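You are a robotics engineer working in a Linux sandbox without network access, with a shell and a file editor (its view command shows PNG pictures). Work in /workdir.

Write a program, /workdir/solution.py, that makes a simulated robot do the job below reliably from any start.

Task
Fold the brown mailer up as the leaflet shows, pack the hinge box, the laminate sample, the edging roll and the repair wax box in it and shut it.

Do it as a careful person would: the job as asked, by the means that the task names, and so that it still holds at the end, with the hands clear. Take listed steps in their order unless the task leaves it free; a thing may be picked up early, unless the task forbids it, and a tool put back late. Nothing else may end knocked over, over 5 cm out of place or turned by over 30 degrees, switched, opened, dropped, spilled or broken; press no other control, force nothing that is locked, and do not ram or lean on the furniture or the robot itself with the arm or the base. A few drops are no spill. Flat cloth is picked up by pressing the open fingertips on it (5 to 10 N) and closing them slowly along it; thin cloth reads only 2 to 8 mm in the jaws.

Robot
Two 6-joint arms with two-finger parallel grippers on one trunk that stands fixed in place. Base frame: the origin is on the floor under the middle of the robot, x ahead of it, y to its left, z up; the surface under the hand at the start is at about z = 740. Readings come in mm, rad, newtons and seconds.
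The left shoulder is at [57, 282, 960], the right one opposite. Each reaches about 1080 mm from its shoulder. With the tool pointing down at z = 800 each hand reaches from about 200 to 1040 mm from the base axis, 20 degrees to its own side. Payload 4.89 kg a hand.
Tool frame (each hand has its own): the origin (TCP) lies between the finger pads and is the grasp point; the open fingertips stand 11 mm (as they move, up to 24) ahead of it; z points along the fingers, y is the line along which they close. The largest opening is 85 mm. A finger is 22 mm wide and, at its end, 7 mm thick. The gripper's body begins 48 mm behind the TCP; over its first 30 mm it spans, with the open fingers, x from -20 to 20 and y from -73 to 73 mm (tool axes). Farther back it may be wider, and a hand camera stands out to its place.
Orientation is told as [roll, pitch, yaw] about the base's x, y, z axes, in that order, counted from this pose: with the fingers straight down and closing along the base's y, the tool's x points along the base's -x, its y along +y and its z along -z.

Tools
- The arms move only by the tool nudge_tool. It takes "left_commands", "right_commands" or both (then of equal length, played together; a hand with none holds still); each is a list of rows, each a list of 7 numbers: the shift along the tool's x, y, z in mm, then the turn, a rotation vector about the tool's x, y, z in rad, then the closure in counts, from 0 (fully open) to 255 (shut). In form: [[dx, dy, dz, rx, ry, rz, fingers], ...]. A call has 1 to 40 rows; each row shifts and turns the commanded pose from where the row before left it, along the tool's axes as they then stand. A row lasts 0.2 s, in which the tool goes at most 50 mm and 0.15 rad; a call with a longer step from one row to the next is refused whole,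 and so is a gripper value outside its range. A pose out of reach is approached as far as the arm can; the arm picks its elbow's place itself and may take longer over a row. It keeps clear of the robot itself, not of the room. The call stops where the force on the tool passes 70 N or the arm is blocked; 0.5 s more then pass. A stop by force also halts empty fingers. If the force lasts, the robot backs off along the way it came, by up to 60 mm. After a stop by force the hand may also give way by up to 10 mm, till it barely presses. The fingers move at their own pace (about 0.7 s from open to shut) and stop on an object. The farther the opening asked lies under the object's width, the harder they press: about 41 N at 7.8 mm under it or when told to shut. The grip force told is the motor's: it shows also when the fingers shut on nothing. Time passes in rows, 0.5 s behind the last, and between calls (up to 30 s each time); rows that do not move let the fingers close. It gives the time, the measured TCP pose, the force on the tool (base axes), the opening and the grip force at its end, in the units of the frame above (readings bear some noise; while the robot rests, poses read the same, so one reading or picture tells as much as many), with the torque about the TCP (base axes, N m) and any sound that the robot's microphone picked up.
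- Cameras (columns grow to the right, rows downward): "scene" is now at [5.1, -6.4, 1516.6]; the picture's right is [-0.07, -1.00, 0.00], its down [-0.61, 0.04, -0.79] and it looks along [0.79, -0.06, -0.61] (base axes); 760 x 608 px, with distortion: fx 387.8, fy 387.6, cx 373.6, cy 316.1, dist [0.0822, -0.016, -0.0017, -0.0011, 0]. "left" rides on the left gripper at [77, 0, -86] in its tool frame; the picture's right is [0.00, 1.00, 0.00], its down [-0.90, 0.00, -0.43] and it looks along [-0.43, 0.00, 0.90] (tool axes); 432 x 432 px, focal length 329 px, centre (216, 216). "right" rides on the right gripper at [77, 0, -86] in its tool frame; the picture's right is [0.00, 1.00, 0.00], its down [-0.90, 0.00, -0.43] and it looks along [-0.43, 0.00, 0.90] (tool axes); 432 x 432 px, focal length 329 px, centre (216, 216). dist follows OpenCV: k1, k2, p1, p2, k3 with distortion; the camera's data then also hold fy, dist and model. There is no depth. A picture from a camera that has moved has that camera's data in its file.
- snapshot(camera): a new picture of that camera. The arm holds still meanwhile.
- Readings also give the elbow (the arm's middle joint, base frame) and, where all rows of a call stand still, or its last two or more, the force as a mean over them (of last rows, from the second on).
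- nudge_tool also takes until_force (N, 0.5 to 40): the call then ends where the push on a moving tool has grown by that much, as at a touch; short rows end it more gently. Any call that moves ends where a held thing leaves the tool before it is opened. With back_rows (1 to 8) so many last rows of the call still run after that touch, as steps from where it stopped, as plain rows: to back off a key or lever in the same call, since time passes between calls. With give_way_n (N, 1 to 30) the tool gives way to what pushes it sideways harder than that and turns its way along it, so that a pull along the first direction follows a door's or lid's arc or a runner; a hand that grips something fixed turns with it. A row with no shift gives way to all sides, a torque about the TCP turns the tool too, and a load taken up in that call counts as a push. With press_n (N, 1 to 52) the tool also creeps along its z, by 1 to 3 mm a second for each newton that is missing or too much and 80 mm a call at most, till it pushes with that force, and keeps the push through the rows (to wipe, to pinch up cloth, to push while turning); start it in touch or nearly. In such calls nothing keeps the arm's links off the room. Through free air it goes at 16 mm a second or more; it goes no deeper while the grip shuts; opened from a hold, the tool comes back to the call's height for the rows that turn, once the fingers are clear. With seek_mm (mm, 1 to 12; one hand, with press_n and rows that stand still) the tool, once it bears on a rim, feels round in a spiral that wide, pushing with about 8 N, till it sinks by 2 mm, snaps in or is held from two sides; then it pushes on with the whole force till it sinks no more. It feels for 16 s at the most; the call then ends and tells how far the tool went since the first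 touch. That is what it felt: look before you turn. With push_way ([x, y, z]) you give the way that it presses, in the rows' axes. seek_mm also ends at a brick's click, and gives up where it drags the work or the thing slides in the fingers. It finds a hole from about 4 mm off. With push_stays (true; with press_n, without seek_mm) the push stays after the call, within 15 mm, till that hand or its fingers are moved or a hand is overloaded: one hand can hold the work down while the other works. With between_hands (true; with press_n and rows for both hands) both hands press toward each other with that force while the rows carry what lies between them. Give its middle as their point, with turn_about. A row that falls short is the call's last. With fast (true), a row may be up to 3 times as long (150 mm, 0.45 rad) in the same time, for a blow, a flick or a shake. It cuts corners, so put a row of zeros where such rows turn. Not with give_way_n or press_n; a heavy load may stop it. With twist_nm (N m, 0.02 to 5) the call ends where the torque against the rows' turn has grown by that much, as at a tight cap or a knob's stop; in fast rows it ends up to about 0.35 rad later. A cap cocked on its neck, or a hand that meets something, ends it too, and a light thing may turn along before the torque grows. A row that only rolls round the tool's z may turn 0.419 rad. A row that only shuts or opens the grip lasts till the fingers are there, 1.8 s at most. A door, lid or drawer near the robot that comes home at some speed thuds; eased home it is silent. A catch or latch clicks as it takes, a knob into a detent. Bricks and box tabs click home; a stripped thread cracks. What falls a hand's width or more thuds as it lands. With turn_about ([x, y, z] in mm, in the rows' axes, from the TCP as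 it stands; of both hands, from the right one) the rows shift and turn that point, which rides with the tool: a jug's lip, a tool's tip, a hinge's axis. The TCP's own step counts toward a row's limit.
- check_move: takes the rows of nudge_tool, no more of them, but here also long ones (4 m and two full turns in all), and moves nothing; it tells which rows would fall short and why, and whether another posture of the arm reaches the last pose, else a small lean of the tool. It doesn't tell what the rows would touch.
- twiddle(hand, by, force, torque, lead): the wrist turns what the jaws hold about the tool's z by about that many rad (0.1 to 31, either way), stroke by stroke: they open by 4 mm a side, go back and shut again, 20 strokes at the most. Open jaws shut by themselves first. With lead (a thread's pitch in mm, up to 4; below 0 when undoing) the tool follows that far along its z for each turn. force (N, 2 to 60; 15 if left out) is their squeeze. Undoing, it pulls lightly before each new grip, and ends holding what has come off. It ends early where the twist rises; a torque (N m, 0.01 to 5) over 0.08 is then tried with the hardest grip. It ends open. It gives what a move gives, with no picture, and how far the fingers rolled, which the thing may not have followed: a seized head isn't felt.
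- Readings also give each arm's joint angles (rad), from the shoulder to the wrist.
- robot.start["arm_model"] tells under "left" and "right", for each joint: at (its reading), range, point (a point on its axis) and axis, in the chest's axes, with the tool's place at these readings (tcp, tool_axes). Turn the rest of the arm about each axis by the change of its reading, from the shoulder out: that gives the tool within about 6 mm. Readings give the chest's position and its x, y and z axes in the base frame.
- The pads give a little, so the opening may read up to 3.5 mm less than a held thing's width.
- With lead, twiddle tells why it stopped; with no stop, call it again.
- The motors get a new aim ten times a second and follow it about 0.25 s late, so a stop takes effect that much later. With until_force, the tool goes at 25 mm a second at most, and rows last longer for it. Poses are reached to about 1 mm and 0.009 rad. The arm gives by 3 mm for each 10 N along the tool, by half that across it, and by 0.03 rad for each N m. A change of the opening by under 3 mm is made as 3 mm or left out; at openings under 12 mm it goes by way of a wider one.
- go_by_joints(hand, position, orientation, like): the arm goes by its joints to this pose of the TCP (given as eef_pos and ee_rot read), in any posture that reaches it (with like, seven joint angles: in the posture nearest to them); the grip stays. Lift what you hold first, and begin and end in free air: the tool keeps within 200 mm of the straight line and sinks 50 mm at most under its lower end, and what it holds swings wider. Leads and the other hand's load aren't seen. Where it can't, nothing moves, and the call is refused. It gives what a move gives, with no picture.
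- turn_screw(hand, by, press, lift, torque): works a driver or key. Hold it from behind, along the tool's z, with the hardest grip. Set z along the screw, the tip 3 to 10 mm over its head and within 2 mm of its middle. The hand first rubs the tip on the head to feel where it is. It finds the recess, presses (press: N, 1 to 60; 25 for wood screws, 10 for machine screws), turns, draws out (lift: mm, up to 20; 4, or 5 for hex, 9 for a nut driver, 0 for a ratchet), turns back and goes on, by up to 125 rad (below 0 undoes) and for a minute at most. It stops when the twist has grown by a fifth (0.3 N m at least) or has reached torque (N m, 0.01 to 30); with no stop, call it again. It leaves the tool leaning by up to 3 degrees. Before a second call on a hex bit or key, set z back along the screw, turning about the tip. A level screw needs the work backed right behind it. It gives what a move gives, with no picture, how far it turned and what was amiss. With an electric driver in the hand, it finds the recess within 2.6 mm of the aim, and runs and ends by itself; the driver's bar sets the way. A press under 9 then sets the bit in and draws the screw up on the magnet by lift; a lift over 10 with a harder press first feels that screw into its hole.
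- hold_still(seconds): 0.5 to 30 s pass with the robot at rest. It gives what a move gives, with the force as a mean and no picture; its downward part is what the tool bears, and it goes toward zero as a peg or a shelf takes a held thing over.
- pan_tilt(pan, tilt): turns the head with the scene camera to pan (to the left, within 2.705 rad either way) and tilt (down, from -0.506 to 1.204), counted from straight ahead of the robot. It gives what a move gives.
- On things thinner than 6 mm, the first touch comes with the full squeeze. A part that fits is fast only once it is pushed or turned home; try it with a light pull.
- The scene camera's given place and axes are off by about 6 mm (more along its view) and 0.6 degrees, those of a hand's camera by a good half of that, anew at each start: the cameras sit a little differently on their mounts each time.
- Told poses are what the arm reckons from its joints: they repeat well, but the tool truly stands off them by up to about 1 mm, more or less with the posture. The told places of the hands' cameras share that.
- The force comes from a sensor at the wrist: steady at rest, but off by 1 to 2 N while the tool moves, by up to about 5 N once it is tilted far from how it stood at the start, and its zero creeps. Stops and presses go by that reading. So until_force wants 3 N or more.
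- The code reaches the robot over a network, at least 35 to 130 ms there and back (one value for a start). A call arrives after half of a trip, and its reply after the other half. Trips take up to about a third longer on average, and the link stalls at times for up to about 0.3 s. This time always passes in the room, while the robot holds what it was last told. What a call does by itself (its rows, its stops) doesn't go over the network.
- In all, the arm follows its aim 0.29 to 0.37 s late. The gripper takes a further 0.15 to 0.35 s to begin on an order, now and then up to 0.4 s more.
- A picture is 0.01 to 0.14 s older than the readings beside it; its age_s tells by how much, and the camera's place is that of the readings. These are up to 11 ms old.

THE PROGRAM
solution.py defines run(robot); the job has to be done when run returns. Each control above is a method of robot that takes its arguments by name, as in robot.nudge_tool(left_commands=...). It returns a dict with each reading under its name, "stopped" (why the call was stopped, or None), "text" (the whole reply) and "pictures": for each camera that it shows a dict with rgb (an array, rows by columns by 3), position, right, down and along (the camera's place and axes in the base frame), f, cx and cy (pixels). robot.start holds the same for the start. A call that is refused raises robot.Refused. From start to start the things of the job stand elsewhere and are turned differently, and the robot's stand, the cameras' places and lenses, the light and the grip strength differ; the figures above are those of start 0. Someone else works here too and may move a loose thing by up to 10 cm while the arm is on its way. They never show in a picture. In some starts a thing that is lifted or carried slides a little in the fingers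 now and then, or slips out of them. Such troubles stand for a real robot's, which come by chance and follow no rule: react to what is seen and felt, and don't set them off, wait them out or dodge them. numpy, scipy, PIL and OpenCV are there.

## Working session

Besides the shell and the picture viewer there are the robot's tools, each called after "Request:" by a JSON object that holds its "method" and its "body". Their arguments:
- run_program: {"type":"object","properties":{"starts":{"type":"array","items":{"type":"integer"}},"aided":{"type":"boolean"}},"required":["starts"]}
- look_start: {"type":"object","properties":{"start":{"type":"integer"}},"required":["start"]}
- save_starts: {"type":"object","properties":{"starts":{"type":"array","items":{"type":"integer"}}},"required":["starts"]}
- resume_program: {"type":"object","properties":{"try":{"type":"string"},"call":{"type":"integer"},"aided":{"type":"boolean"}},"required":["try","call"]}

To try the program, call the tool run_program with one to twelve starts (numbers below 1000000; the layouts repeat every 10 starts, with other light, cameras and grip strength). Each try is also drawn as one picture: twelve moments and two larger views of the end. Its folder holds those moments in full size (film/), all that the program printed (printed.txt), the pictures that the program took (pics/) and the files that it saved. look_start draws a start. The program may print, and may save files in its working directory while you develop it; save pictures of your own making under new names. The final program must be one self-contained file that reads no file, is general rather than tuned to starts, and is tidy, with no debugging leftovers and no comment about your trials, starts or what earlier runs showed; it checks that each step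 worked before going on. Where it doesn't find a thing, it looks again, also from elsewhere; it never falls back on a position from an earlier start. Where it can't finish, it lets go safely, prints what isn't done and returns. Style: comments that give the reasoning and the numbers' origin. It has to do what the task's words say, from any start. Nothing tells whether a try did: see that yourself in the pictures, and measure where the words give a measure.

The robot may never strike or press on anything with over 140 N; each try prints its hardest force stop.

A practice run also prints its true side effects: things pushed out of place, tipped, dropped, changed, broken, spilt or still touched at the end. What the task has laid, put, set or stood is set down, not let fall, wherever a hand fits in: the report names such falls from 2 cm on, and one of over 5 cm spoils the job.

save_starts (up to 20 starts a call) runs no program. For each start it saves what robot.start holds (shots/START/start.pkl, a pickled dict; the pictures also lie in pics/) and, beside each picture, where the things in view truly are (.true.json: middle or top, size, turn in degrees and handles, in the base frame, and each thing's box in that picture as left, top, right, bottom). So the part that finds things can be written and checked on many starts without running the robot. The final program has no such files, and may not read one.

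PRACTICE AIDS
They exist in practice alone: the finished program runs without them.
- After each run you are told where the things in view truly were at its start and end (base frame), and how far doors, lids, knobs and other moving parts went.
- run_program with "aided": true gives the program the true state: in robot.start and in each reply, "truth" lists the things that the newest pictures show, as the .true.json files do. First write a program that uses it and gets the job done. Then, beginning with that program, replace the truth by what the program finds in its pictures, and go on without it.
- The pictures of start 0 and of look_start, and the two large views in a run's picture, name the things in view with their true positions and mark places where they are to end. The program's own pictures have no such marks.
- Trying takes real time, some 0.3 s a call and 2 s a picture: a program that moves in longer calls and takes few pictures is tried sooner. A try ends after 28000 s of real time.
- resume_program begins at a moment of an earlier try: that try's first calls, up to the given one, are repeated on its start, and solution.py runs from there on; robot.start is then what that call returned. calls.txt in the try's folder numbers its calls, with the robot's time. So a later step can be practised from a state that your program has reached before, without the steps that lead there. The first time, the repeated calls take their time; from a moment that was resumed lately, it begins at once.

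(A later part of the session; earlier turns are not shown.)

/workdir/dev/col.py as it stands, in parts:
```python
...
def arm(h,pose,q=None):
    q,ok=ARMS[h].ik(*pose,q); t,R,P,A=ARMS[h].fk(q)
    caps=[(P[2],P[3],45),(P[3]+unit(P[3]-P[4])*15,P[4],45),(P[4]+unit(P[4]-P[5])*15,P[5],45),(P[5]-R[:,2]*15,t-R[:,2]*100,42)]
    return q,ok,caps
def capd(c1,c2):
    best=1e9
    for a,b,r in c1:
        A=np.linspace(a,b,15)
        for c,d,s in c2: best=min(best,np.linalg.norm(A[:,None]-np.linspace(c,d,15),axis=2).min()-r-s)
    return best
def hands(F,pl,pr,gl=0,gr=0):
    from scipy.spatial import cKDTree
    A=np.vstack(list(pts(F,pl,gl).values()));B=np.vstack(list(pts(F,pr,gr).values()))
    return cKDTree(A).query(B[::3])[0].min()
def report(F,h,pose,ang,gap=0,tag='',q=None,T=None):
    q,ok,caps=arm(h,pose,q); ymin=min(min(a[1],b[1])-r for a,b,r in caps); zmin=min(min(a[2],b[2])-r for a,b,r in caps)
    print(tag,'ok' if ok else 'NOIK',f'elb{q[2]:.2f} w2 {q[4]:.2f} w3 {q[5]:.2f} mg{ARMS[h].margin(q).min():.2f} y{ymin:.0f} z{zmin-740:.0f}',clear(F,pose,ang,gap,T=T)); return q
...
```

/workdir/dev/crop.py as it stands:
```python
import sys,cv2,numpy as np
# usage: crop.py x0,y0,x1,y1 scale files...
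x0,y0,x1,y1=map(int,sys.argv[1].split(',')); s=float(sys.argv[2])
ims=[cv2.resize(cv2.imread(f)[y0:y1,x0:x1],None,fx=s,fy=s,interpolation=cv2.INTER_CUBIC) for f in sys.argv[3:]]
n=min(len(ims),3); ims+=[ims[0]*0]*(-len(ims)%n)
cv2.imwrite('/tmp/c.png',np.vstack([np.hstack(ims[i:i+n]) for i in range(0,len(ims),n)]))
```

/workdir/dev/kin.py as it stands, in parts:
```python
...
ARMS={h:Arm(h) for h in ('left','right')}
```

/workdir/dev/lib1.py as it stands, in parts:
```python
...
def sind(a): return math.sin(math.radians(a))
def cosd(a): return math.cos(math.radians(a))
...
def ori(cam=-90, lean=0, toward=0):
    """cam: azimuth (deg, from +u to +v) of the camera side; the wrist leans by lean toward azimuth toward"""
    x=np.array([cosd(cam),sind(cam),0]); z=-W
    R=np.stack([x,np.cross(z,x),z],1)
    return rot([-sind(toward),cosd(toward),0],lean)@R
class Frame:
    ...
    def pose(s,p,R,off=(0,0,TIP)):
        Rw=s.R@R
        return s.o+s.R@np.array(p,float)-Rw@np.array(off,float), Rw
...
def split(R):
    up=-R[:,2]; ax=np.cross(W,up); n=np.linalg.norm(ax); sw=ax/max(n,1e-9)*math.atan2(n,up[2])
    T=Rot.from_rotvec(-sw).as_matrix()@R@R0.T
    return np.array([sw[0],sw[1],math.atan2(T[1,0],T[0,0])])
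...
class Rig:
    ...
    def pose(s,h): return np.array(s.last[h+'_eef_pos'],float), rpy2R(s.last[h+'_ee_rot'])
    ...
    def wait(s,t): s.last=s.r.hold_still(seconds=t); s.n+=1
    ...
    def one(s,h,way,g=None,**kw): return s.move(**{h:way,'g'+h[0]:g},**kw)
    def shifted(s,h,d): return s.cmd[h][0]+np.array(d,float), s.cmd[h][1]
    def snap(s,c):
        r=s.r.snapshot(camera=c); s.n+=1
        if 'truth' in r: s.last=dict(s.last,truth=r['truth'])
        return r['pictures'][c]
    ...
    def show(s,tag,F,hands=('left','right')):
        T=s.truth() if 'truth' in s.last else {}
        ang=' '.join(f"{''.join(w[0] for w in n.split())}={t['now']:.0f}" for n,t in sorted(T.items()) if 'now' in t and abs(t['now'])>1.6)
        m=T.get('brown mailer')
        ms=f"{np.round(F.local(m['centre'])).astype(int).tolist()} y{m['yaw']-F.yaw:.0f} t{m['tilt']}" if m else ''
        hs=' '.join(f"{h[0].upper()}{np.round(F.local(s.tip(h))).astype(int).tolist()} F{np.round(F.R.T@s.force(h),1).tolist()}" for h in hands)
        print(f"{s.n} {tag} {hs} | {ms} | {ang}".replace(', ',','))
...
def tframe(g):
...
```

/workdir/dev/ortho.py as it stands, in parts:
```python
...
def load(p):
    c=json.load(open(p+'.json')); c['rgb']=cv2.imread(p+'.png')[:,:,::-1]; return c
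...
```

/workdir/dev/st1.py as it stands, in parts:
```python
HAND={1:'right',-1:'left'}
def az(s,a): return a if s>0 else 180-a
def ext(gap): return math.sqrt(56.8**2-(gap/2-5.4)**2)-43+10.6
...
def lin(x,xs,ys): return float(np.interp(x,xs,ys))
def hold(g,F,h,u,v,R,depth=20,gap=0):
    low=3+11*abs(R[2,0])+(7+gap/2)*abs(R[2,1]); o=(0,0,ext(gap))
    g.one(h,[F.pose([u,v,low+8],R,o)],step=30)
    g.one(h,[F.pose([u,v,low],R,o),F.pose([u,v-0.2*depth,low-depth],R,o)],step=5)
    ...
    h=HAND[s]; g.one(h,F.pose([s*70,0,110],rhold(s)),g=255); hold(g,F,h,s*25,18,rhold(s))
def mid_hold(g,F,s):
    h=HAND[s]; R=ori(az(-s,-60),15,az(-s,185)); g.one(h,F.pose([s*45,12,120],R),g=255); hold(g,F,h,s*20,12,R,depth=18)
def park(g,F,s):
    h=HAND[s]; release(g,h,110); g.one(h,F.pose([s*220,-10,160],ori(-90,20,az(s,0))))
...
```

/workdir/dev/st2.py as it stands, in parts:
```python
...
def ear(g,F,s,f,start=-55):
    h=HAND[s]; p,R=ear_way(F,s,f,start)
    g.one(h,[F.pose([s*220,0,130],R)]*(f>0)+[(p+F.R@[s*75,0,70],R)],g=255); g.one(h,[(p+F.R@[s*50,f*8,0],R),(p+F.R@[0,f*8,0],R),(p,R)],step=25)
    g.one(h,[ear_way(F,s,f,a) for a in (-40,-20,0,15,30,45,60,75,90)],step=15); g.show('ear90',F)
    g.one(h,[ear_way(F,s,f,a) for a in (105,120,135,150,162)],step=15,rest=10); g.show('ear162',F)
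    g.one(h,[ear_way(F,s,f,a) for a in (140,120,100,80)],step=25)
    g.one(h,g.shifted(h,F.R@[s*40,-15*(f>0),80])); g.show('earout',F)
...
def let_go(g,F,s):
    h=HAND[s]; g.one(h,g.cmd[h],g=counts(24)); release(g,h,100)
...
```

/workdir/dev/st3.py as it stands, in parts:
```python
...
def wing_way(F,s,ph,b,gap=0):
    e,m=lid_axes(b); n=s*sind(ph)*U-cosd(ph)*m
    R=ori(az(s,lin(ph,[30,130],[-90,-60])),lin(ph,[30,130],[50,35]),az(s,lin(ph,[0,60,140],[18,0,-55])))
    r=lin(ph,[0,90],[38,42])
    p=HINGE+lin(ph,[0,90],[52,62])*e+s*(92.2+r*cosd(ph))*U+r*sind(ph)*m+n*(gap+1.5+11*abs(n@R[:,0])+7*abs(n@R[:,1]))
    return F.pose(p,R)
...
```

Request:
{"method": "resume_program", "body": {"try": "033_start4", "call": 159, "aided": true}}

```text
start 4: the program crashed; ended at 370 s after 25 calls; force stops 0; side effects: spares mailer is still touched; picture: runs/034_start4/film.png
truly, at the start (base frame, mm): brown mailer middle [745.0, 28.0, 741.0], turned -101.0 degrees; hinge box middle [750.0, 361.0, 749.0], turned -165.0 degrees; brown mailer inside top [749.0, 28.0, 743.0], turned -101.0 degrees; laminate sample middle [797.0, -330.0, 749.0], turned -84.0 degrees; edging roll middle [701.0, -380.0, 749.0], turned 41.0 degrees; repair wax box middle [930.0, 274.0, 748.0], turned 171.0 degrees; brown mailer left front ear middle [678.0, 173.0, 741.0], turned to -0.0 degrees (shut 90.0, open 0.0); brown mailer left wall top middle [778.0, 195.0, 741.0], turned to 0.0 degrees (shut 90.0, open 0.0); brown mailer left outer wall middle [771.0, 161.0, 741.0], turned to 0.0 degrees (shut 90.0, open 0.0); brown mailer left inner wall middle [784.0, 229.0, 741.0], turned to 0.0 degrees (shut 90.0, open 0.0); brown mailer front wall middle [652.0, 47.0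, 741.0], turned to 0.0 degrees (shut 90.0, open 0.0); brown mailer right inner wall middle [706.0, -172.0, 741.0], turned to 0.0 degrees (shut 90.0, open 0.0); brown mailer right wall top middle [713.0, -138.0, 741.0], turned to 0.0 degrees (shut 90.0, open 0.0); brown mailer left back ear middle [862.0, 137.0, 741.0], turned to 0.0 degrees (shut 90.0, open 0.0); brown mailer right outer wall middle [719.0, -104.0, 741.0], turned to 0.0 degrees (shut 90.0, open 0.0); brown mailer right back ear middle [813.0, -116.0, 741.0], turned to 0.0 degrees (shut 90.0, open 0.0)
truly, at the end (base frame, mm): brown mailer middle [727.0, 4.0, 741.0], turned -88.0 degrees; brown mailer inside top [731.0, 4.0, 743.0], turned -88.0 degrees; repair wax box middle [930.0, 274.0, 748.0], turned 171.0 degrees; brown mailer front wall middle [663.0, 2.0, 773.0], turned to 90.6 degrees (shut 90.0, open 0.0); brown mailer back wall middle [791.0, 6.0, 773.0], turned to 89.3 degrees (shut 90.0, open 0.0); brown mailer left inner wall middle [724.0, 100.0, 775.0], turned to 100.2 degrees (shut 90.0, open 0.0); brown mailer left outer wall middle [724.0, 107.0, 773.0], turned to 89.7 degrees (shut 90.0, open 0.0); brown mailer left lid wing middle [811.0, 122.0, 864.0], turned to 1.2 degrees (shut 90.0, open 0.0); brown mailer left wall top middle [724.0, 104.0, 805.0], turned to 79.0 degrees (shut 90.0, open 0.0); brown mailer lid middle [814.0, 6.0, 863.0], turned to -20.5 degrees (shut 90.0, open 0.0); brown mailer tuck flap middle [847.0, 7.0, 947.0], turned to -0.0 degrees (shut 90.0, open 0.0); leaflet middle [1100.0, 406.0, 873.0], turned -88.0 degrees
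truly, parts that move: brown mailer left front ear turns from 90 (shut) to 0 (open) degrees: -0 at the start, -0 to -0 on the way, -0 at the end; brown mailer left wall top turns from 90 (shut) to 0 (open) degrees: 0 at the start, 0 to 79.1 on the way, 79 at the end; brown mailer left outer wall turns from 90 (shut) to 0 (open) degrees: 0 at the start, 0 to 89.7 on the way, 89.7 at the end; brown mailer left inner wall turns from 90 (shut) to 0 (open) degrees: 0 at the start, 0 to 100.2 on the way, 100.2 at the end; brown mailer front wall turns from 90 (shut) to 0 (open) degrees: 0 at the start, 0 to 91.2 on the way, 90.6 at the end; brown mailer right inner wall turns from 90 (shut) to 0 (open) degrees: 0 at the start, 0 to 109.3 on the way, 95.8 at the end; brown mailer right wall top turns from 90 (shut) to 0 (open) degrees: 0 at the start, 0 to 83.5 on the way, 83.5 at the end; brown mailer left back ear turns from 90 (shut) to 0 (open) degrees: 0 at the start, 0 to 0 on the way, 0 at the end
[-0.3,-0.1,11.5] R[102,38,133] F[4.2,0.8,-2.7] | [6,-1,2] y0 t0 | bw=91 fw=91 liw=100 low=90 lwt=79 l=-3 rfe=90 riw=96 rlw=95 rwt=83
168 wing135 L[-7,-17,-6] F[-0.8,1.2,10.6] R[69,51,134] F[1.8,-2.1,-0.2] | [5,-1,1] y1 t0 | bw=90 fw=91 liw=100 low=90 lwt=79 l=-20 riw=96 rlw=139 rwt=83
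169 wing165 L[-7,-17,-6] F[-1.2,0.5,11.2] R[54,70,128] F[0.3,-1.9,-0.7] | [5,-1,1] y1 t0 | bw=89 fw=91 liw=100 low=90 lwt=79 l=-27 riw=96 rlw=159 rwt=83
170 dwelt L[-7,-17,-6] F[-1.1,0.6,11.3] R[54,70,128] F[-0.5,-3.0,-0.5] | [5,-1,1] y1 t0 | bw=89 fw=91 liw=100 low=90 lwt=79 l=-27 riw=96 rlw=158 rwt=83
172 wingout L[-7,-17,-6] F[-1.2,1.3,11.2] R[191,28,166] F[-0.5,-0.9,-1.2] | [5,-1,1] y1 t0 | bw=89 fw=91 liw=100 low=90 lwt=79 rfe=90 riw=96 rlw=90 row=90 rwt=83
[728.  -2. 740.] -88.3
173 look  | [0,0,1] y0 t0 | bw=89 fw=91 liw=100 low=90 lwt=79 rbe=90 rfe=90 riw=96 rlw=90 row=90 rwt=83
TEXT 174 ['stopped in row 2 (left hand): the held thing left the tool; the commanded pose is now the measured one']
TEXT 182 ['stopped in row 5 (right hand): the held thing left the tool; the commanded pose is now the measured one']
TEXT 184 ['left hand out of reach, approached as far as the arm can: row 10 (row 10: joint 3 at its end (1 is at the shoulder); short by 3.0 ']
Traceback (most recent call last):
  File "solution.py", line 293, in run
    wide_hold(g,F,1); wing(g,F,-1); F=look(g); g.wait(10); F=look(g)
                      ~~~~^^^^^^^^
  File "solution.py", line 283, in wing
    g.one(h,[F.pose([s*220,20,160],R),(p+F.R@[s*60,0,30],R)],g=255); g.one(h,(p,R),step=20); g.show('behind',F)
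    ~~~~~^^^^^^^^^^^^^^^^^^^^^^^^^^^^^^^^^^^^^^^^^^^^^^^^^^^^^^^^^^
  File "solution.py", line 96, in one
    def one(s,h,way,g=None,**kw): return s.move(**{h:way,'g'+h[0]:g},**kw)
                                         ~~~~~~^^^^^^^^^^^^^^^^^^^^^^^^^^^
  File "solution.py", line 64, in move
    want=dict(s.cmd); st=s.play({h:dense[h][a:a+40] for h in ways},**kw)
                         ~~~~~~^^^^^^^^^^^^^^^^^^^^^^^^^^^^^^^^^^^^^^^^^
  File "solution.py", line 91, in play
    if 'out of reach' in s.last['text'] or 'short' in s.last['text']: raise RuntimeError('short')
                                                                      ^^^^^^^^^^^^^^^^^^^^^^^^^^^
RuntimeError: short
```

```bash
cd /workdir && cat runs/034_start4/printed.txt | cut -c1-250 | head -30; sed -n 158,186p runs/034_start4/calls.txt; cat runs/034_start4/pics/*.json | head -40
```

```text
[729.3   3.3 740. ] -89.2
160 look  | [0,0,1] y0 t0 | liw=100 low=90 lwt=79 rbe=90 rfe=90 riw=96 rlw=-3 row=90 rwt=83
163 hold L[-6,-18,-5] F[3.1,0.4,10.4] R[221,-9,159] F[-0.3,-0.2,-0.6] | [7,-2,1] y0 t0 | bw=89 fw=91 liw=100 low=90 lwt=79 rbe=90 rfe=90 riw=96 row=90 rwt=83
165 behind L[-6,-18,-6] F[2.5,-1.2,12.0] R[130,114,90] F[0.6,-0.3,-1.3] | [7,-2,1] y0 t0 | bw=89 fw=91 liw=100 low=90 lwt=79 rbe=90 rfe=90 riw=96 rlw=-3 row=90
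166 wing30 L[-6,-18,-6] F[0.1,-0.6,11.6] R[133,70,118] F[0.3,1.9,-2.3] | [7,-2,1] y0 t0 | bw=91 fw=91 liw=100 low=90 lwt=79 rbe=90 rfe=90 riw=96 rlw=21 rwt=83
167 wing90 L[-7,-17,-6] F[-0.3,-0.1,11.5] R[102,38,133] F[4.2,0.8,-2.7] | [6,-1,2] y0 t0 | bw=91 fw=91 liw=100 low=90 lwt=79 l=-3 rfe=90 riw=96 rlw=95 rwt=83
168 wing135 L[-7,-17,-6] F[-0.8,1.2,10.6] R[69,51,134] F[1.8,-2.1,-0.2] | [5,-1,1] y1 t0 | bw=90 fw=91 liw=100 low=90 lwt=79 l=-20 riw=96 rlw=139 rwt=83
169 wing165 L[-7,-17,-6] F[-1.2,0.5,11.2] R[54,70,128] F[0.3,-1.9,-0.7] | [5,-1,1] y1 t0 | bw=89 fw=91 liw=100 low=90 lwt=79 l=-27 riw=96 rlw=159 rwt=83
170 dwelt L[-7,-17,-6] F[-1.1,0.6,11.3] R[54,70,128] F[-0.5,-3.0,-0.5] | [5,-1,1] y1 t0 | bw=89 fw=91 liw=100 low=90 lwt=79 l=-27 riw=96 rlw=158 rwt=83
172 wingout L[-7,-17,-6] F[-1.2,1.3,11.2] R[191,28,166] F[-0.5,-0.9,-1.2] | [5,-1,1] y1 t0 | bw=89 fw=91 liw=100 low=90 lwt=79 rfe=90 riw=96 rlw=90 row=90 rwt=83
[728.  -2. 740.] -88.3
173 look  | [0,0,1] y0 t0 | bw=89 fw=91 liw=100 low=90 lwt=79 rbe=90 rfe=90 riw=96 rlw=90 row=90 rwt=83
TEXT 174 ['stopped in row 2 (left hand): the held thing left the tool; the commanded pose is now the measured one']
TEXT 182 ['stopped in row 5 (right hand): the held thing left the tool; the commanded pose is now the measured one']
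TEXT 184 ['left hand out of reach, approached as far as the arm can: row 10 (row 10: joint 3 at its end (1 is at the shoulder); short by 3.0 ']
Traceback (most recent call last):
  File "solution.py", line 293, in run
    wide_hold(g,F,1); wing(g,F,-1); F=look(g); g.wait(10); F=look(g)
                      ~~~~^^^^^^^^
  File "solution.py", line 283, in wing
    g.one(h,[F.pose([s*220,20,160],R),(p+F.R@[s*60,0,30],R)],g=255); g.one(h,(p,R),step=20); g.show('behind',F)
    ~~~~~^^^^^^^^^^^^^^^^^^^^^^^^^^^^^^^^^^^^^^^^^^^^^^^^^^^^^^^^^^
  File "solution.py", line 96, in one
    def one(s,h,way,g=None,**kw): return s.move(**{h:way,'g'+h[0]:g},**kw)
                                         ~~~~~~^^^^^^^^^^^^^^^^^^^^^^^^^^^
  File "solution.py", line 64, in move
158 319.5 s nudge_tool
159 319.5 s snapshot
160 319.6 s snapshot
161 321.3 s nudge_tool
162 322.7 s nudge_tool
163 325.7 s nudge_tool
164 332.9 s nudge_tool
165 334.4 s nudge_tool
166 336.4 s nudge_tool
167 338.6 s nudge_tool
168 340.4 s nudge_tool
169 341.8 s nudge_tool
170 345.3 s hold_still
171 347.9 s nudge_tool
172 349.8 s nudge_tool
173 349.8 s snapshot
174 350.8 s nudge_tool
175 352.2 s nudge_tool
176 353.0 s nudge_tool
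177 354.2 s nudge_tool
178 356.7 s nudge_tool
179 359.4 s nudge_tool
180 360.8 s nudge_tool
181 363.4 s nudge_tool
182 365.6 s nudge_tool
183 366.8 s nudge_tool
184 370.2 s nudge_tool
{"position": [0.6, -5.4, 1507.3], "right": [-0.0584, -0.9983, -0.0002], "down": [-0.6867, 0.0403, -0.7258], "along": [0.7246, -0.0423, -0.6879], "f": 284.2, "cx": 373.6, "cy": 316.1, "fy": 284.0, "dist": [0.0822, -0.016, -0.0017, -0.0011, 0], "model": "radial", "age_s": 0.027}{"position": [0.7, -5.4, 1507.3], "right": [-0.0585, -0.9983, -0.0001], "down": [-0.6867, 0.0403, -0.7258], "along": [0.7246, -0.0423, -0.6879], "f": 284.2, "cx": 373.6, "cy": 316.1, "fy": 284.0, "dist": [0.0822, -0.016, -0.0017, -0.0011, 0], "model": "radial", "age_s": 0.03}{"position": [0.2, -5.1, 1507.3], "right": [-0.0582, -0.9983, 0.0], "down": [-0.6865, 0.0401, -0.7261], "along": [0.7248, -0.0423, -0.6876], "f": 284.2, "cx": 373.6, "cy": 316.1, "fy": 284.0, "dist": [0.0822, -0.016, -0.0017, -0.0011, 0], "model": "radial", "age_s": 0.037}
```

View /workdir/runs/034_start4/film.png

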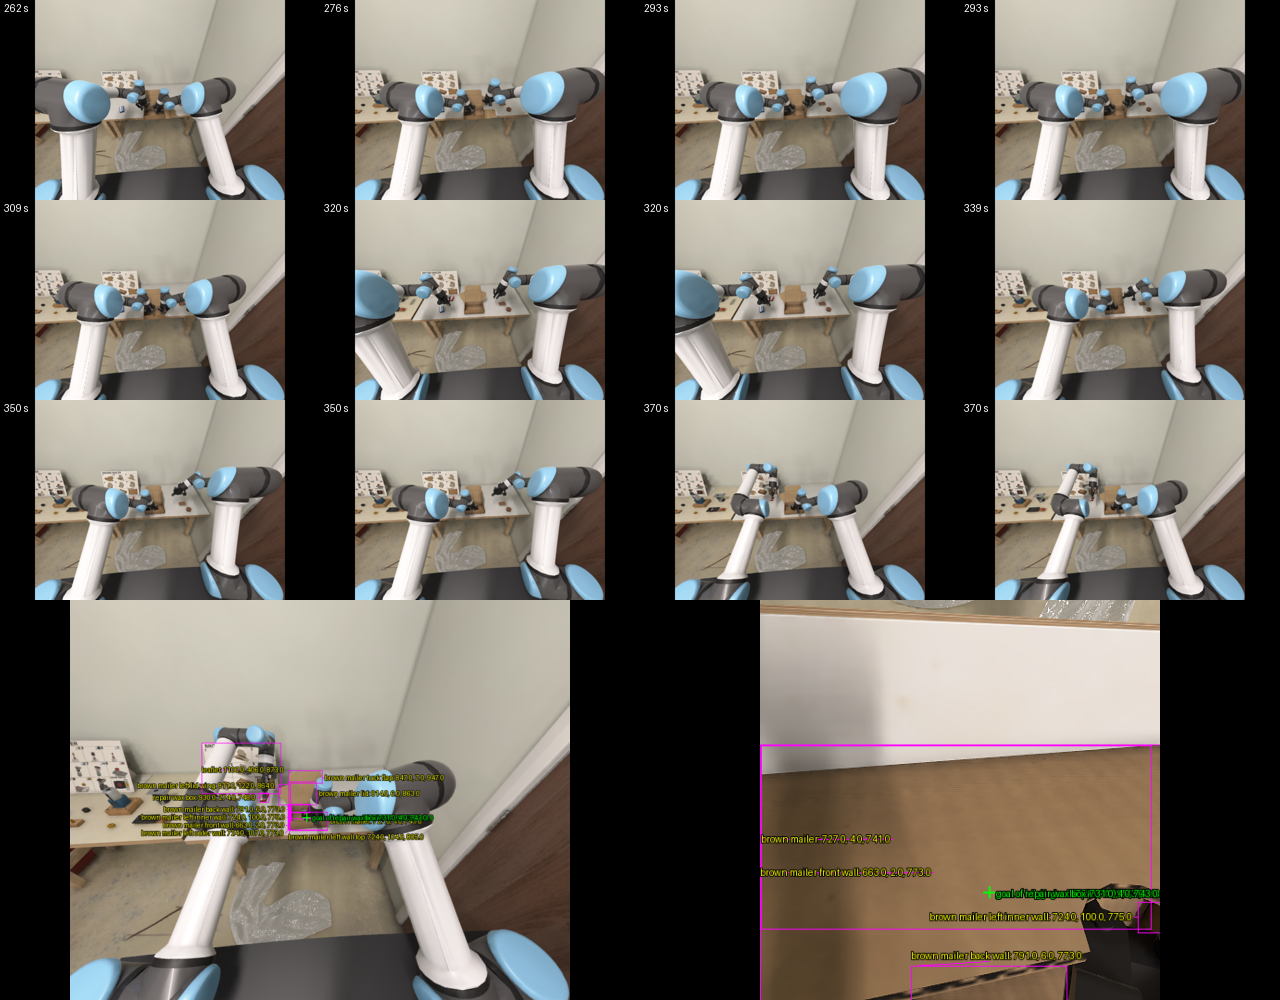

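```bash
cd /workdir && cat > /tmp/t.py <<'E'
import sys; sys.path.insert(0,'/workdir/dev')
from col import *
from scipy.spatial import cKDTree
for k in (1,2,3): exec(open(f'/workdir/dev/st{k}.py').read())
TRAY=dict(bw=90,fw=90,rbe=90,rfe=90,lbe=90,lfe=90,low=90,row=90,lwt=82,rwt=82,liw=97,riw=97)
for h in ARMS: print(h,ARMS[h].rng.round(2).tolist(),ARMS[h].P.round(0).tolist())
for x,y in ((727,4),(700,0),(700,-60),(700,60),(660,0)):
  F=Frame(x,y,-88)
  for s in (1,-1):
    p,R=wing_way(F,s,0,128,8)
    report(F,HAND[s],(p,R),dict(TRAY,l=-30),0,f'{x} {y} {s} start')
    report(F,HAND[s],(p+F.R@[s*60,0,30],R),dict(TRAY,l=-30),0,'    pre')
E
python3 /tmp/t.py
```

```text
left [[-2.97, 2.97], [-1.66, 1.95], [0.03, 2.86], [-1.15, 4.76], [-2.97, 2.97], [-3.05, 3.05]] [[60.0, 420.0, 960.0], [57.0, 282.0, 960.0], [155.0, 411.0, 1374.0], [519.0, 403.0, 1228.0], [516.0, 276.0, 1228.0], [616.0, 273.0, 1128.0]]
right [[-2.97, 2.97], [-1.66, 1.95], [0.03, 2.86], [-1.15, 4.76], [-2.97, 2.97], [-3.05, 3.05]] [[60.0, -420.0, 960.0], [60.0, -282.0, 960.0], [182.0, -412.0, 1367.0], [564.0, -411.0, 1279.0], [563.0, -284.0, 1279.0], [663.0, -284.0, 1179.0]]
727 4 1 start ok elb0.73 w2 0.78 w3 -0.24 mg0.69 y-498 z130 pad-rlw:12 fin-rlw:7 link-rlw:1
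    pre ok elb0.70 w2 0.81 w3 -0.33 mg0.66 y-551 z160 
727 4 -1 start ok elb0.89 w2 0.76 w3 -0.19 mg0.86 y187 z130 pad-llw:12 fin-llw:7 link-llw:1
    pre ok elb0.89 w2 0.79 w3 -0.28 mg0.85 y247 z160 
700 0 1 start ok elb0.90 w2 0.78 w3 -0.25 mg0.86 y-501 z130 pad-rlw:12 fin-rlw:7 link-rlw:1
    pre ok elb0.87 w2 0.81 w3 -0.34 mg0.83 y-554 z160 
700 0 -1 start ok elb1.04 w2 0.76 w3 -0.18 mg0.99 y183 z130 pad-llw:12 fin-llw:7 link-llw:1
    pre ok elb1.03 w2 0.79 w3 -0.28 mg0.99 y243 z160 
700 -60 1 start ok elb0.91 w2 0.81 w3 -0.34 mg0.87 y-554 z130 pad-rlw:12 fin-rlw:7 link-rlw:1
    pre ok elb0.85 w2 0.85 w3 -0.43 mg0.82 y-607 z160 
700 -60 -1 start ok elb1.01 w2 0.74 w3 -0.08 mg0.97 y123 z130 pad-llw:12 fin-llw:7 link-llw:1
    pre ok elb1.03 w2 0.76 w3 -0.18 mg0.99 y183 z160 
700 60 1 start ok elb0.86 w2 0.75 w3 -0.16 mg0.82 y-448 z130 pad-rlw:12 fin-rlw:7 link-rlw:1
    pre ok elb0.86 w2 0.78 w3 -0.25 mg0.83 y-501 z160 
700 60 -1 start ok elb1.04 w2 0.79 w3 -0.28 mg1.00 y243 z130 pad-llw:12 fin-llw:7 link-llw:1
    pre ok elb1.01 w2 0.83 w3 -0.37 mg0.98 y303 z160 
660 0 1 start ok elb1.10 w2 0.78 w3 -0.25 mg1.03 y-501 z130 pad-rlw:12 fin-rlw:7 link-rlw:1
    pre ok elb1.08 w2 0.82 w3 -0.35 mg1.04 y-554 z160 
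660 0 -1 start ok elb1.22 w2 0.76 w3 -0.19 mg1.08 y183 z130 pad-llw:12 fin-llw:7 link-llw:1
    pre ok elb1.21 w2 0.79 w3 -0.29 mg1.14 y243 z160 
```

```bash
cd /workdir && ls runs/034_start4/film && python3 dev/crop.py 150,180,560,420 3 runs/034_start4/film/11_370s.png && python3 - <<'E'
import pickle,numpy as np,sys
sys.path.insert(0,'dev')
from lib1 import *
L=pickle.load(open('runs/034_start4/cmd.pkl','rb'))
for k in range(172,185):
    if k in L: print(k,{h:(p.round(0).tolist(),np.degrees(split(R)).round(0).tolist()) for h,(p,R) in L[k][0].items()},L[k][1])
E
```

```text
00_262s.png
01_276s.png
02_293s.png
03_293s.png
04_309s.png
05_320s.png
06_320s.png
07_339s.png
08_350s.png
09_350s.png
10_370s.png
11_370s.png
172 {'left': ([707.0, 15.0, 750.0], [-11.0, -10.0, 1.0]), 'right': ([759.0, -205.0, 925.0], [45.0, 1.0, 10.0])} {'left': 75, 'right': 255}
174 {'left': ([706.0, 15.0, 763.0], [-11.0, -10.0, 1.0]), 'right': ([761.0, -204.0, 923.0], [46.0, 1.0, 10.0])} {'left': 75, 'right': 255}
175 {'left': ([706.0, 15.0, 763.0], [-11.0, -10.0, 1.0]), 'right': ([759.0, -205.0, 925.0], [45.0, 1.0, 10.0])} {'left': 75, 'right': 255}
176 {'left': ([708.0, 15.0, 762.0], [-11.0, -10.0, 1.0]), 'right': ([759.0, -205.0, 925.0], [45.0, 1.0, 10.0])} {'left': 75, 'right': 255}
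177 {'left': ([708.0, 15.0, 867.0], [-11.0, -10.0, 1.0]), 'right': ([759.0, -205.0, 925.0], [45.0, 1.0, 10.0])} {'left': 75, 'right': 255}
178 {'left': ([711.0, 226.0, 923.0], [-20.0, -1.0, 2.0]), 'right': ([759.0, -205.0, 925.0], [45.0, 1.0, 10.0])} {'left': 75, 'right': 255}
179 {'left': ([711.0, 226.0, 923.0], [-20.0, -1.0, 2.0]), 'right': ([700.0, -23.0, 873.0], [12.0, -9.0, 2.0])} {'left': 75, 'right': 75}
180 {'left': ([711.0, 226.0, 923.0], [-20.0, -1.0, 2.0]), 'right': ([710.0, -14.0, 778.0], [12.0, -9.0, 2.0])} {'left': 75, 'right': 75}
181 {'left': ([711.0, 226.0, 923.0], [-20.0, -1.0, 2.0]), 'right': ([706.0, -14.0, 750.0], [12.0, -9.0, 2.0])} {'left': 75, 'right': 75}
182 {'left': ([725.0, 221.0, 921.0], [-10.0, 14.0, -24.0]), 'right': ([706.0, -15.0, 758.0], [12.0, -9.0, 2.0])} {'left': 255, 'right': 75}
183 {'left': ([725.0, 221.0, 921.0], [-10.0, 14.0, -24.0]), 'right': ([706.0, -14.0, 750.0], [12.0, -9.0, 2.0])} {'left': 255, 'right': 75}
184 {'left': ([841.0, 209.0, 877.0], [-48.0, 14.0, 2.0]), 'right': ([706.0, -14.0, 750.0], [12.0, -9.0, 2.0])} {'left': 255, 'right': 75}
```

View /tmp/c.png

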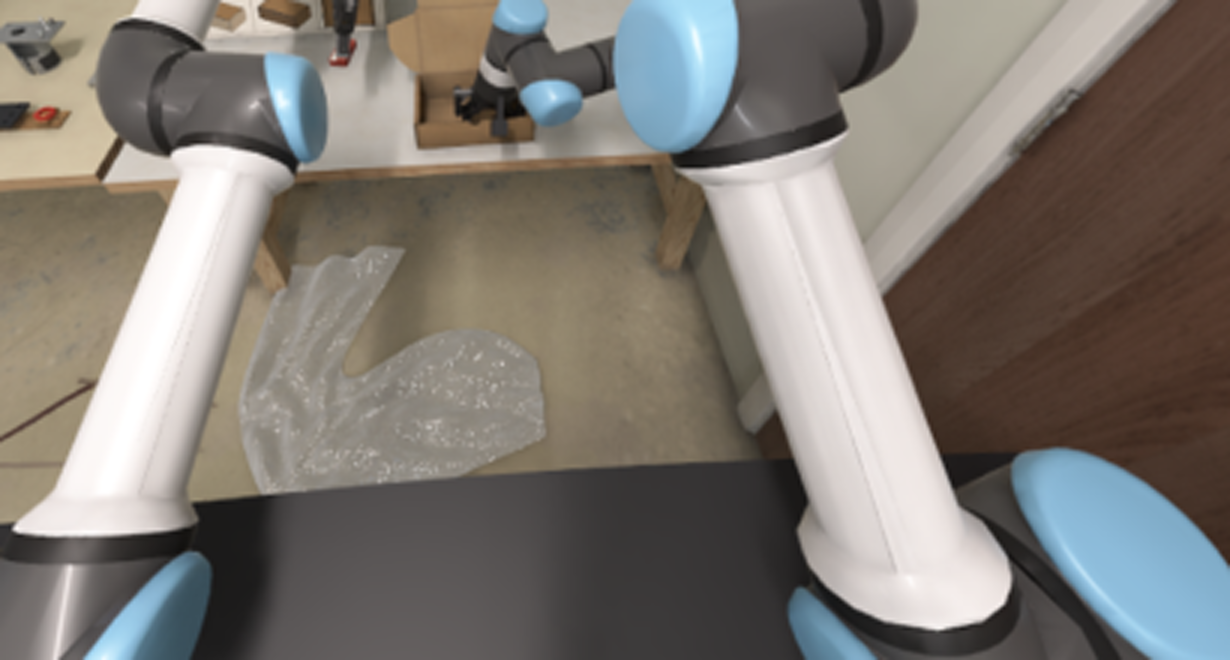

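```bash
cd /workdir && python3 - <<'E'
import re
s=open('dev/st2.py').read()
s=s.replace("[F.pose([s*220,0,130],R)]*(f>0)","[F.pose([s*220,0,130],F.R.T@R)]*(f>0)")
open('dev/st2.py','w').write(s)
s=open('dev/st1.py').read()
s=s.replace("def mid_hold(g,F,s):","def mid_hold(g,F,s,v=12):").replace("F.pose([s*45,12,120],R),g=255); hold(g,F,h,s*20,12,R,depth=18)","F.pose([s*45,v,120],R),g=255); hold(g,F,h,s*20,v,R,depth=18)")
open('dev/st1.py','w').write(s)
E
cat > dev/st3.py <<'E'
HINGE=np.array([0,64,64.5]); LID=124.7
def lid_axes(b): return np.array([0,-cosd(b),sind(b)]),np.array([0,-sind(b),-cosd(b)])
def wing_way(F,s,ph,b,gap=0):
    e,m=lid_axes(b); n=s*sind(ph)*U-cosd(ph)*m
    R=ori(az(s,lin(ph,[30,130],[-90,-60])),lin(ph,[30,130],[50,35]),az(s,lin(ph,[0,60,140],[18,0,-55])))
    r=lin(ph,[0,90],[38,42])
    p=HINGE+lin(ph,[0,90],[52,62])*e+s*(92.2+r*cosd(ph))*U+r*sind(ph)*m+n*(gap+1.5+11*abs(n@R[:,0])+7*abs(n@R[:,1]))
    return F.pose(p,R)
def wing_lid(ph): return lin(ph,[0,40,100,150],[112,100,104,112])
def wing(g,F,s,top=165):
    h=HAND[s]; p,R=wing_way(F,s,0,128,8)
    g.one(h,[F.pose([s*220,20,160],F.R.T@R),(p+F.R@[s*60,0,30],R)],g=255); g.one(h,(p,R),step=20); g.show('behind',F)
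    for phs in ((0,15,30),(45,60,75,90),(105,120,135),(150,top)):
        g.one(h,[wing_way(F,s,a,wing_lid(a)) for a in phs],step=10); g.show(f'wing{phs[-1]}',F)
    g.wait(3); g.show('dwelt',F)
    g.one(h,[wing_way(F,s,a,wing_lid(a)) for a in (140,120,100,80,60)],step=20); g.one(h,g.shifted(h,F.R@[s*70,-20,40])); g.show('wingout',F)
def rim_R(s): return ori(az(s,0),25,az(s,-25))
def rim_hold(g,F,s,depth=14):
    h=HAND[s]; R=rim_R(s); P=lambda du,w:F.pose([s*(107+du),-8,w],R)
    g.one(h,[F.pose([s*190,-10,150],R),P(8,100)],g=255); g.one(h,P(0,76),step=15)
    g.one(h,[P(0,68),P(-2,68-depth)],step=4); g.show('rim',F)
def flap_way(F,s,b,ps,G,r=22,lean=None,u=40):
    e=lid_axes(b)[0]; f=lid_axes(b-ps)[0]
    lean=90-b+ps+(8 if ps>0 else 0) if lean is None else lean
    return (*F.pose(HINGE+LID*e+r*f+s*u*U,ori(az(s,0),lean,-90),(0,0,ext(G))),G)
def flap_lid(ps): return lin(ps,[20,100],[90,115])
def flap(g,F,s,b0=112,top=100):
    h=HAND[s]; p,R,G=flap_way(F,s,b0,0,80,lean=5)
    g.one(h,[F.pose([s*200,0,250],ori(az(s,-45),10,-90)),(p+[0,0,60],R,G)]); g.one(h,(p,R,G),step=15); g.show('over',F)
    g.one(h,[flap_way(F,s,b,0,G,lean=0) for b,G in ((105,60),(98,40),(92,20),(90,8))],step=10,rest=3); g.show(f'fork {g.last[h+"_finger_gap"]}',F)
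    for pss in ((10,20,30,40),(55,70),(85,top)):
        g.one(h,[flap_way(F,s,flap_lid(a),a,8) for a in pss],step=12); g.show(f'flap{pss[-1]}',F)
    g.wait(3)
    g.one(h,[flap_way(F,s,112,a,G,lean=a-22) for a,G in ((85,8),(70,10),(58,30))],step=15); g.show('relax',F)
    g.one(h,flap_way(F,s,112,58,30,r=85,lean=36),step=20); g.show('flapout',F)
def push_way(F,s,b,gap=0):
    e,m=lid_axes(b); R=ori(-90,lin(b,[50,110],[0,12]),az(s,0))
    return F.pose(HINGE+108*e-m*(gap+1.5+11*abs(m@R[:,0])+7*abs(m@R[:,1]))+s*30*U,R)
def lower_lid(g,F,s,b0=122):
    h=HAND[s]; p,R=push_way(F,s,b0,8)
    g.one(h,[F.pose([s*170,60,200],F.R.T@R),(p+F.R@[s*130,0,0],R),(p,R)],g=255); g.show('behind',F)
    for bs in ((110,100,90),(80,70,60),(50,40,30)):
        g.one(h,[push_way(F,s,b) for b in bs],step=12); g.show(f'lid{bs[-1]}',F)
    g.wait(3)
    g.one(h,[push_way(F,s,b) for b in (40,50,60,70,80)],step=20); g.one(h,g.shifted(h,[0,0,70])); g.show('lidout',F)
def vee_way(F,s,b,ps,r=36,back=0,u=25):
    """tips on the lid and on the flap, r from the crease"""
    e,m=lid_axes(b); f,k=lid_axes(b-ps); c=HINGE+LID*e
    A=c-r*e-1.5*m; B=c+r*f-1.5*k; G=np.linalg.norm(A-B); R=ori(az(s,0),ps/2-b,-90)
    return (*F.pose((A+B)/2+s*u*U-back*R[:,2],R,(0,0,ext(G))),G)
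E
cat > /tmp/t.py <<'E'
import sys; sys.path.insert(0,'/workdir/dev')
from col import *
for k in (1,2,3): exec(open(f'/workdir/dev/st{k}.py').read())
F=Frame(705,3,-90)
TRAY=dict(bw=90,fw=90,rbe=90,rfe=90,lbe=90,lfe=90,low=90,row=90,lwt=82,rwt=82,liw=97,riw=97,rlw=88,llw=88)
hp=F.pose([-107,-8,69],rim_R(-1))
for b in (110,80,60,40,20,0): report(F,'left',hp,dict(TRAY,l=90-b,tf=60 if b>30 else 95),0,'hold')
q=None
def rep(tag,p,ang):
    global q
    G=p[2] if len(p)>2 else 0
    q=report(F,'right',p[:2],dict(TRAY,**ang),G,f'{tag} G{G:.0f} hands {hands(F,hp,p[:2],0,G):.0f} arms {capd(arm("left",hp)[2],arm("right",p[:2],q)[2]):.0f}',q)
p,R,G=flap_way(F,1,112,0,80,lean=5)
rep('above',(p+[0,0,60],R,G),dict(l=-22)); rep('over',(p,R,G),dict(l=-22))
for a in (0,20,40,55,70,85,100): rep(f'flap{a}',flap_way(F,1,flap_lid(a),a,8),dict(l=90-flap_lid(a),tf=a))
q=None
rep('behind',push_way(F,1,122,8),dict(l=-22,tf=58))
for b in (110,90,70,50,30): rep(f'push{b}',push_way(F,1,b),dict(l=90-b,tf=58))
q=None
for b,ps in ((60,58),(50,62),(42,75),(36,95),(31,112),(26,115),(20,112)): rep(f'vee{b},{ps}',vee_way(F,1,b,ps),dict(l=90-b,tf=ps))
E
python3 /tmp/t.py
```

```text
hold ok elb1.77 w2 1.20 w3 -1.40 mg1.09 y116 z139 pad-low:3 pad-lwt:3 pad-liw:5 fin-low:8 fin-lwt:8 fin-liw:10
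hold ok elb1.77 w2 1.20 w3 -1.40 mg1.09 y116 z139 pad-low:3 pad-lwt:3 pad-liw:5 fin-low:8 fin-lwt:8 fin-liw:10 link-llw:10
hold ok elb1.77 w2 1.20 w3 -1.40 mg1.09 y116 z139 pad-low:3 pad-lwt:3 pad-liw:5 pad-llw:3 fin-low:8 fin-lwt:8 fin-liw:10 fin-llw:7 link-llw:9
hold ok elb1.77 w2 1.20 w3 -1.40 mg1.09 y116 z139 pad-low:3 pad-lwt:3 pad-liw:5 pad-llw:1 fin-low:8 fin-lwt:8 fin-liw:10 fin-llw:7 link-llw:10
hold ok elb1.77 w2 1.20 w3 -1.40 mg1.09 y116 z139 pad-l:9 pad-low:3 pad-lwt:3 pad-liw:5 pad-llw:2 fin-l:11 fin-low:8 fin-lwt:8 fin-liw:10 fin-llw:8
hold ok elb1.77 w2 1.20 w3 -1.40 mg1.09 y116 z139 pad-l:7 pad-low:3 pad-lwt:3 pad-liw:5 pad-llw:7 fin-low:8 fin-lwt:8 fin-liw:10
above G80 hands 166 arms 212 ok elb0.62 w2 1.60 w3 -1.26 mg0.58 y-355 z331 
over G80 hands 145 arms 186 ok elb0.76 w2 1.60 w3 -1.26 mg0.73 y-355 z271 
flap0 G8 hands 145 arms 174 ok elb0.87 w2 1.57 w3 -1.24 mg0.84 y-360 z294 pad-tf:2 fin-tf:8 link-tf:8
flap20 G8 hands 122 arms 149 ok elb1.43 w2 1.75 w3 -1.22 mg1.22 y-368 z278 pad-tf:-1 fin-tf:4 link-tf:6
flap40 G8 hands 111 arms 139 ok elb1.57 w2 1.84 w3 -1.25 mg1.12 y-360 z258 pad-tf:-1 fin-tf:4 link-tf:6
flap55 G8 hands 102 arms 132 ok elb1.63 w2 1.91 w3 -1.29 mg1.06 y-347 z237 pad-tf:-1 fin-tf:4 link-tf:6
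flap70 G8 hands 93 arms 124 ok elb1.65 w2 1.96 w3 -1.35 mg1.00 y-331 z185 pad-tf:-1 fin-tf:4 link-tf:6
flap85 G8 hands 85 arms 116 ok elb1.61 w2 2.00 w3 -1.43 mg0.96 y-314 z124 pad-tf:-1 fin-tf:4 link-tf:6
flap100 G8 hands 83 arms 111 ok elb1.52 w2 2.02 w3 -1.51 mg0.78 y-299 z62 pad-tf:-1 fin-tf:4 link-tf:6
behind G0 hands 149 arms 198 ok elb0.73 w2 1.37 w3 0.25 mg0.69 y-371 z225 link-l:7 link-tf:7
push110 G0 hands 149 arms 190 ok elb0.85 w2 1.37 w3 0.26 mg0.81 y-374 z241 pad-l:-1 pad-tf:-1 fin-l:-1 fin-tf:-1 link-tf:-1
push90 G0 hands 130 arms 170 ok elb0.96 w2 1.44 w3 0.29 mg0.92 y-369 z253 pad-l:-0 pad-tf:0 fin-l:3 fin-tf:4
push70 G0 hands 103 arms 148 ok elb1.08 w2 1.50 w3 0.33 mg1.05 y-365 z252 pad-l:-0 pad-tf:4 fin-l:5 fin-tf:8
push50 G0 hands 80 arms 126 ok elb1.20 w2 1.57 w3 0.37 mg1.16 y-360 z236 pad-l:-0 pad-tf:6 fin-l:7 fin-tf:9
push30 G0 hands 69 arms 112 ok elb1.33 w2 1.57 w3 0.38 mg1.28 y-360 z207 pad-l:-0 pad-tf:5 fin-l:7 fin-tf:10
vee60,58 G64 hands 101 arms 129 ok elb0.41 w2 1.41 w3 -1.29 mg0.38 y-338 z218 pad-l:-0 pad-tf:0 fin-l:8 fin-tf:8
vee50,62 G63 hands 86 arms 116 ok elb0.91 w2 1.46 w3 -1.24 mg0.88 y-349 z213 pad-l:-0 pad-tf:0 fin-l:8 fin-tf:8
vee42,75 G59 hands 79 arms 107 ok elb1.26 w2 1.54 w3 -1.19 mg1.22 y-356 z204 pad-l:-0 pad-tf:0 fin-l:8 fin-tf:8
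vee36,95 G51 hands 75 arms 104 ok elb1.53 w2 1.65 w3 -1.16 mg1.31 y-357 z189 pad-l:-0 pad-tf:-0 fin-l:8 fin-tf:8
vee31,112 G43 hands 72 arms 106 ok elb1.70 w2 1.76 w3 -1.15 mg1.17 y-350 z171 pad-l:-0 pad-tf:0 fin-l:8 fin-tf:8
vee26,115 G41 hands 74 arms 108 ok elb1.77 w2 1.81 w3 -1.15 mg1.10 y-342 z156 pad-l:-0 pad-tf:-0 fin-l:8 fin-tf:8
vee20,112 G43 hands 79 arms 112 ok elb1.81 w2 1.85 w3 -1.16 mg1.05 y-333 z140 pad-fw:4 pad-l:0 pad-tf:0 fin-fw:3 fin-l:8 fin-tf:8
```

```bash
cd /workdir && python3 - <<'E'
s=open('dev/st3.py').read()
s=s.replace("P=lambda du,w:F.pose([s*(107+du),-8,w],R)","P=lambda du,w:F.pose([s*(108+du),-18,w],R)").replace("P(0,68),P(-2,68-depth)","P(0,66),P(-2,66-depth)")
s+='''def back_tip(F,s,b,G,lean,d=89,u=25):
    e,m=lid_axes(b); return (*F.pose(HINGE+d*e-1.5*m+s*u*U,ori(az(s,0),lean,-90),(0,s*G/2,ext(G))),G)
def shut(g,F,s):
    h=HAND[s]; p,R,G=back_tip(F,s,72,80,-12,d=95)
    g.one(h,[(p+[0,0,50],R,G)]); g.one(h,[(p,R,G),back_tip(F,s,62,75,-14,d=92),back_tip(F,s,52,70,-16)],step=12); g.show('onlid',F)
    for way in (((46,68),(42,78)),((38,92),(34,106),(31,114)),((26,116),),((20,113),)):
        g.one(h,[vee_way(F,s,*a) for a in way],step=6); g.show(f'vee{way[-1]}',F)
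    g.one(h,[back_tip(F,s,19,60,25),back_tip(F,s,18,84,10)],step=10); g.show('opened',F)
    for bs in ((12,6),(0,-3)):
        g.one(h,[back_tip(F,s,b,84,5) for b in bs],step=5); g.show(f'down{bs[-1]}',F)
    g.wait(4); g.show('dwelt',F)
    g.one(h,g.shifted(h,[0,0,60]),step=10); g.show('up',F)
'''
open('dev/st3.py','w').write(s)
E
cat >> /tmp/t.py <<'E'
q=None
for a,l,tf in (((72,80,-12,95),18,58),((62,75,-14,92),28,58),((52,70,-16),38,58),((19,60,25),71,100),((18,84,10),72,100),((6,84,5),84,95),((0,84,5),90,90)): rep(f'tip{a}',back_tip(F,1,*a),dict(l=l,tf=tf))
E
python3 /tmp/t.py | tail -7
cat > dev/run.py <<'E'
def look(g):
    g.snap('scene'); F=tframe(g); print(F.o.round(1),round(F.yaw,1)); g.show('look',F,()); return F
def run(robot):
    g=Rig(robot,('033_start4',149)); F=look(g)
    let_go(g,F,1); wing(g,F,1); park(g,F,-1); mid_hold(g,F,1,-5); wing(g,F,-1); g.one('left',F.pose([-220,-10,160],ori(-90,20,180)))
    g.one('right',g.shifted('right',[48,0,0]),step=10); g.show('slid',F); F=look(g); park(g,F,1); F=look(g)
    rim_hold(g,F,-1); F=look(g); flap(g,F,1); F=look(g); lower_lid(g,F,1); F=look(g); shut(g,F,1); F=look(g); g.wait(10); look(g)
E
./mk
```

```text
tip(72, 80, -12, 95) G80 hands 114 arms 150 ok elb0.55 w2 1.51 w3 -1.26 mg0.52 y-342 z215 pad-l:-1 pad-tf:8 fin-l:-1 fin-tf:0
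tip(62, 75, -14, 92) G75 hands 109 arms 140 ok elb0.62 w2 1.49 w3 -1.26 mg0.58 y-343 z206 pad-l:-1 fin-l:-1 fin-tf:7
tip(52, 70, -16) G70 hands 103 arms 132 ok elb0.66 w2 1.48 w3 -1.26 mg0.63 y-343 z195 pad-l:-1 fin-l:-1
tip(19, 60, 25) G60 hands 69 arms 99 ok elb1.59 w2 1.75 w3 -1.17 mg1.22 y-348 z173 pad-l:-1 fin-l:-1 fin-tf:9
tip(18, 84, 10) G84 hands 69 arms 101 ok elb1.35 w2 1.64 w3 -1.19 mg1.21 y-349 z168 pad-l:-1 fin-l:-0
tip(6, 84, 5) G84 hands 69 arms 100 ok elb1.30 w2 1.60 w3 -1.19 mg1.16 y-347 z148 pad-l:-1 fin-l:4
tip(0, 84, 5) G84 hands 69 arms 99 ok elb1.31 w2 1.60 w3 -1.19 mg1.15 y-346 z138 pad-bw:8 pad-l:-1 fin-l:5
```

```bash
cd /workdir && sed -i 's/(0,s\*G\/2,ext(G))),G)/(0,-s*G\/2,ext(G))),G)/' dev/st3.py && python3 /tmp/t.py | tail -7 && ./mk
```

```text
tip(72, 80, -12, 95) G80 hands 93 arms 124 ok elb0.97 w2 1.50 w3 -1.23 mg0.93 y-352 z232 pad-l:-0 pad-tf:6 fin-l:8 fin-tf:11
tip(62, 75, -14, 92) G75 hands 89 arms 119 ok elb0.98 w2 1.49 w3 -1.23 mg0.95 y-352 z225 pad-l:-0 pad-tf:-1 fin-l:8 fin-tf:1
tip(52, 70, -16) G70 hands 85 arms 115 ok elb0.99 w2 1.48 w3 -1.23 mg0.95 y-351 z215 pad-l:-0 pad-tf:-1 fin-l:8 fin-tf:3
tip(19, 60, 25) G60 hands 74 arms 108 ok elb1.74 w2 1.76 w3 -1.14 mg1.12 y-345 z148 pad-fw:10 pad-l:-0 fin-l:8
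tip(18, 84, 10) G84 hands 69 arms 103 ok elb1.61 w2 1.64 w3 -1.14 mg1.25 y-353 z153 pad-l:-0 fin-l:8
tip(6, 84, 5) G84 hands 69 arms 101 ok elb1.57 w2 1.61 w3 -1.15 mg1.29 y-351 z140 pad-l:-0 fin-l:7
tip(0, 84, 5) G84 hands 69 arms 102 ok elb1.57 w2 1.61 w3 -1.15 mg1.28 y-349 z131 pad-l:-0 fin-l:7
```

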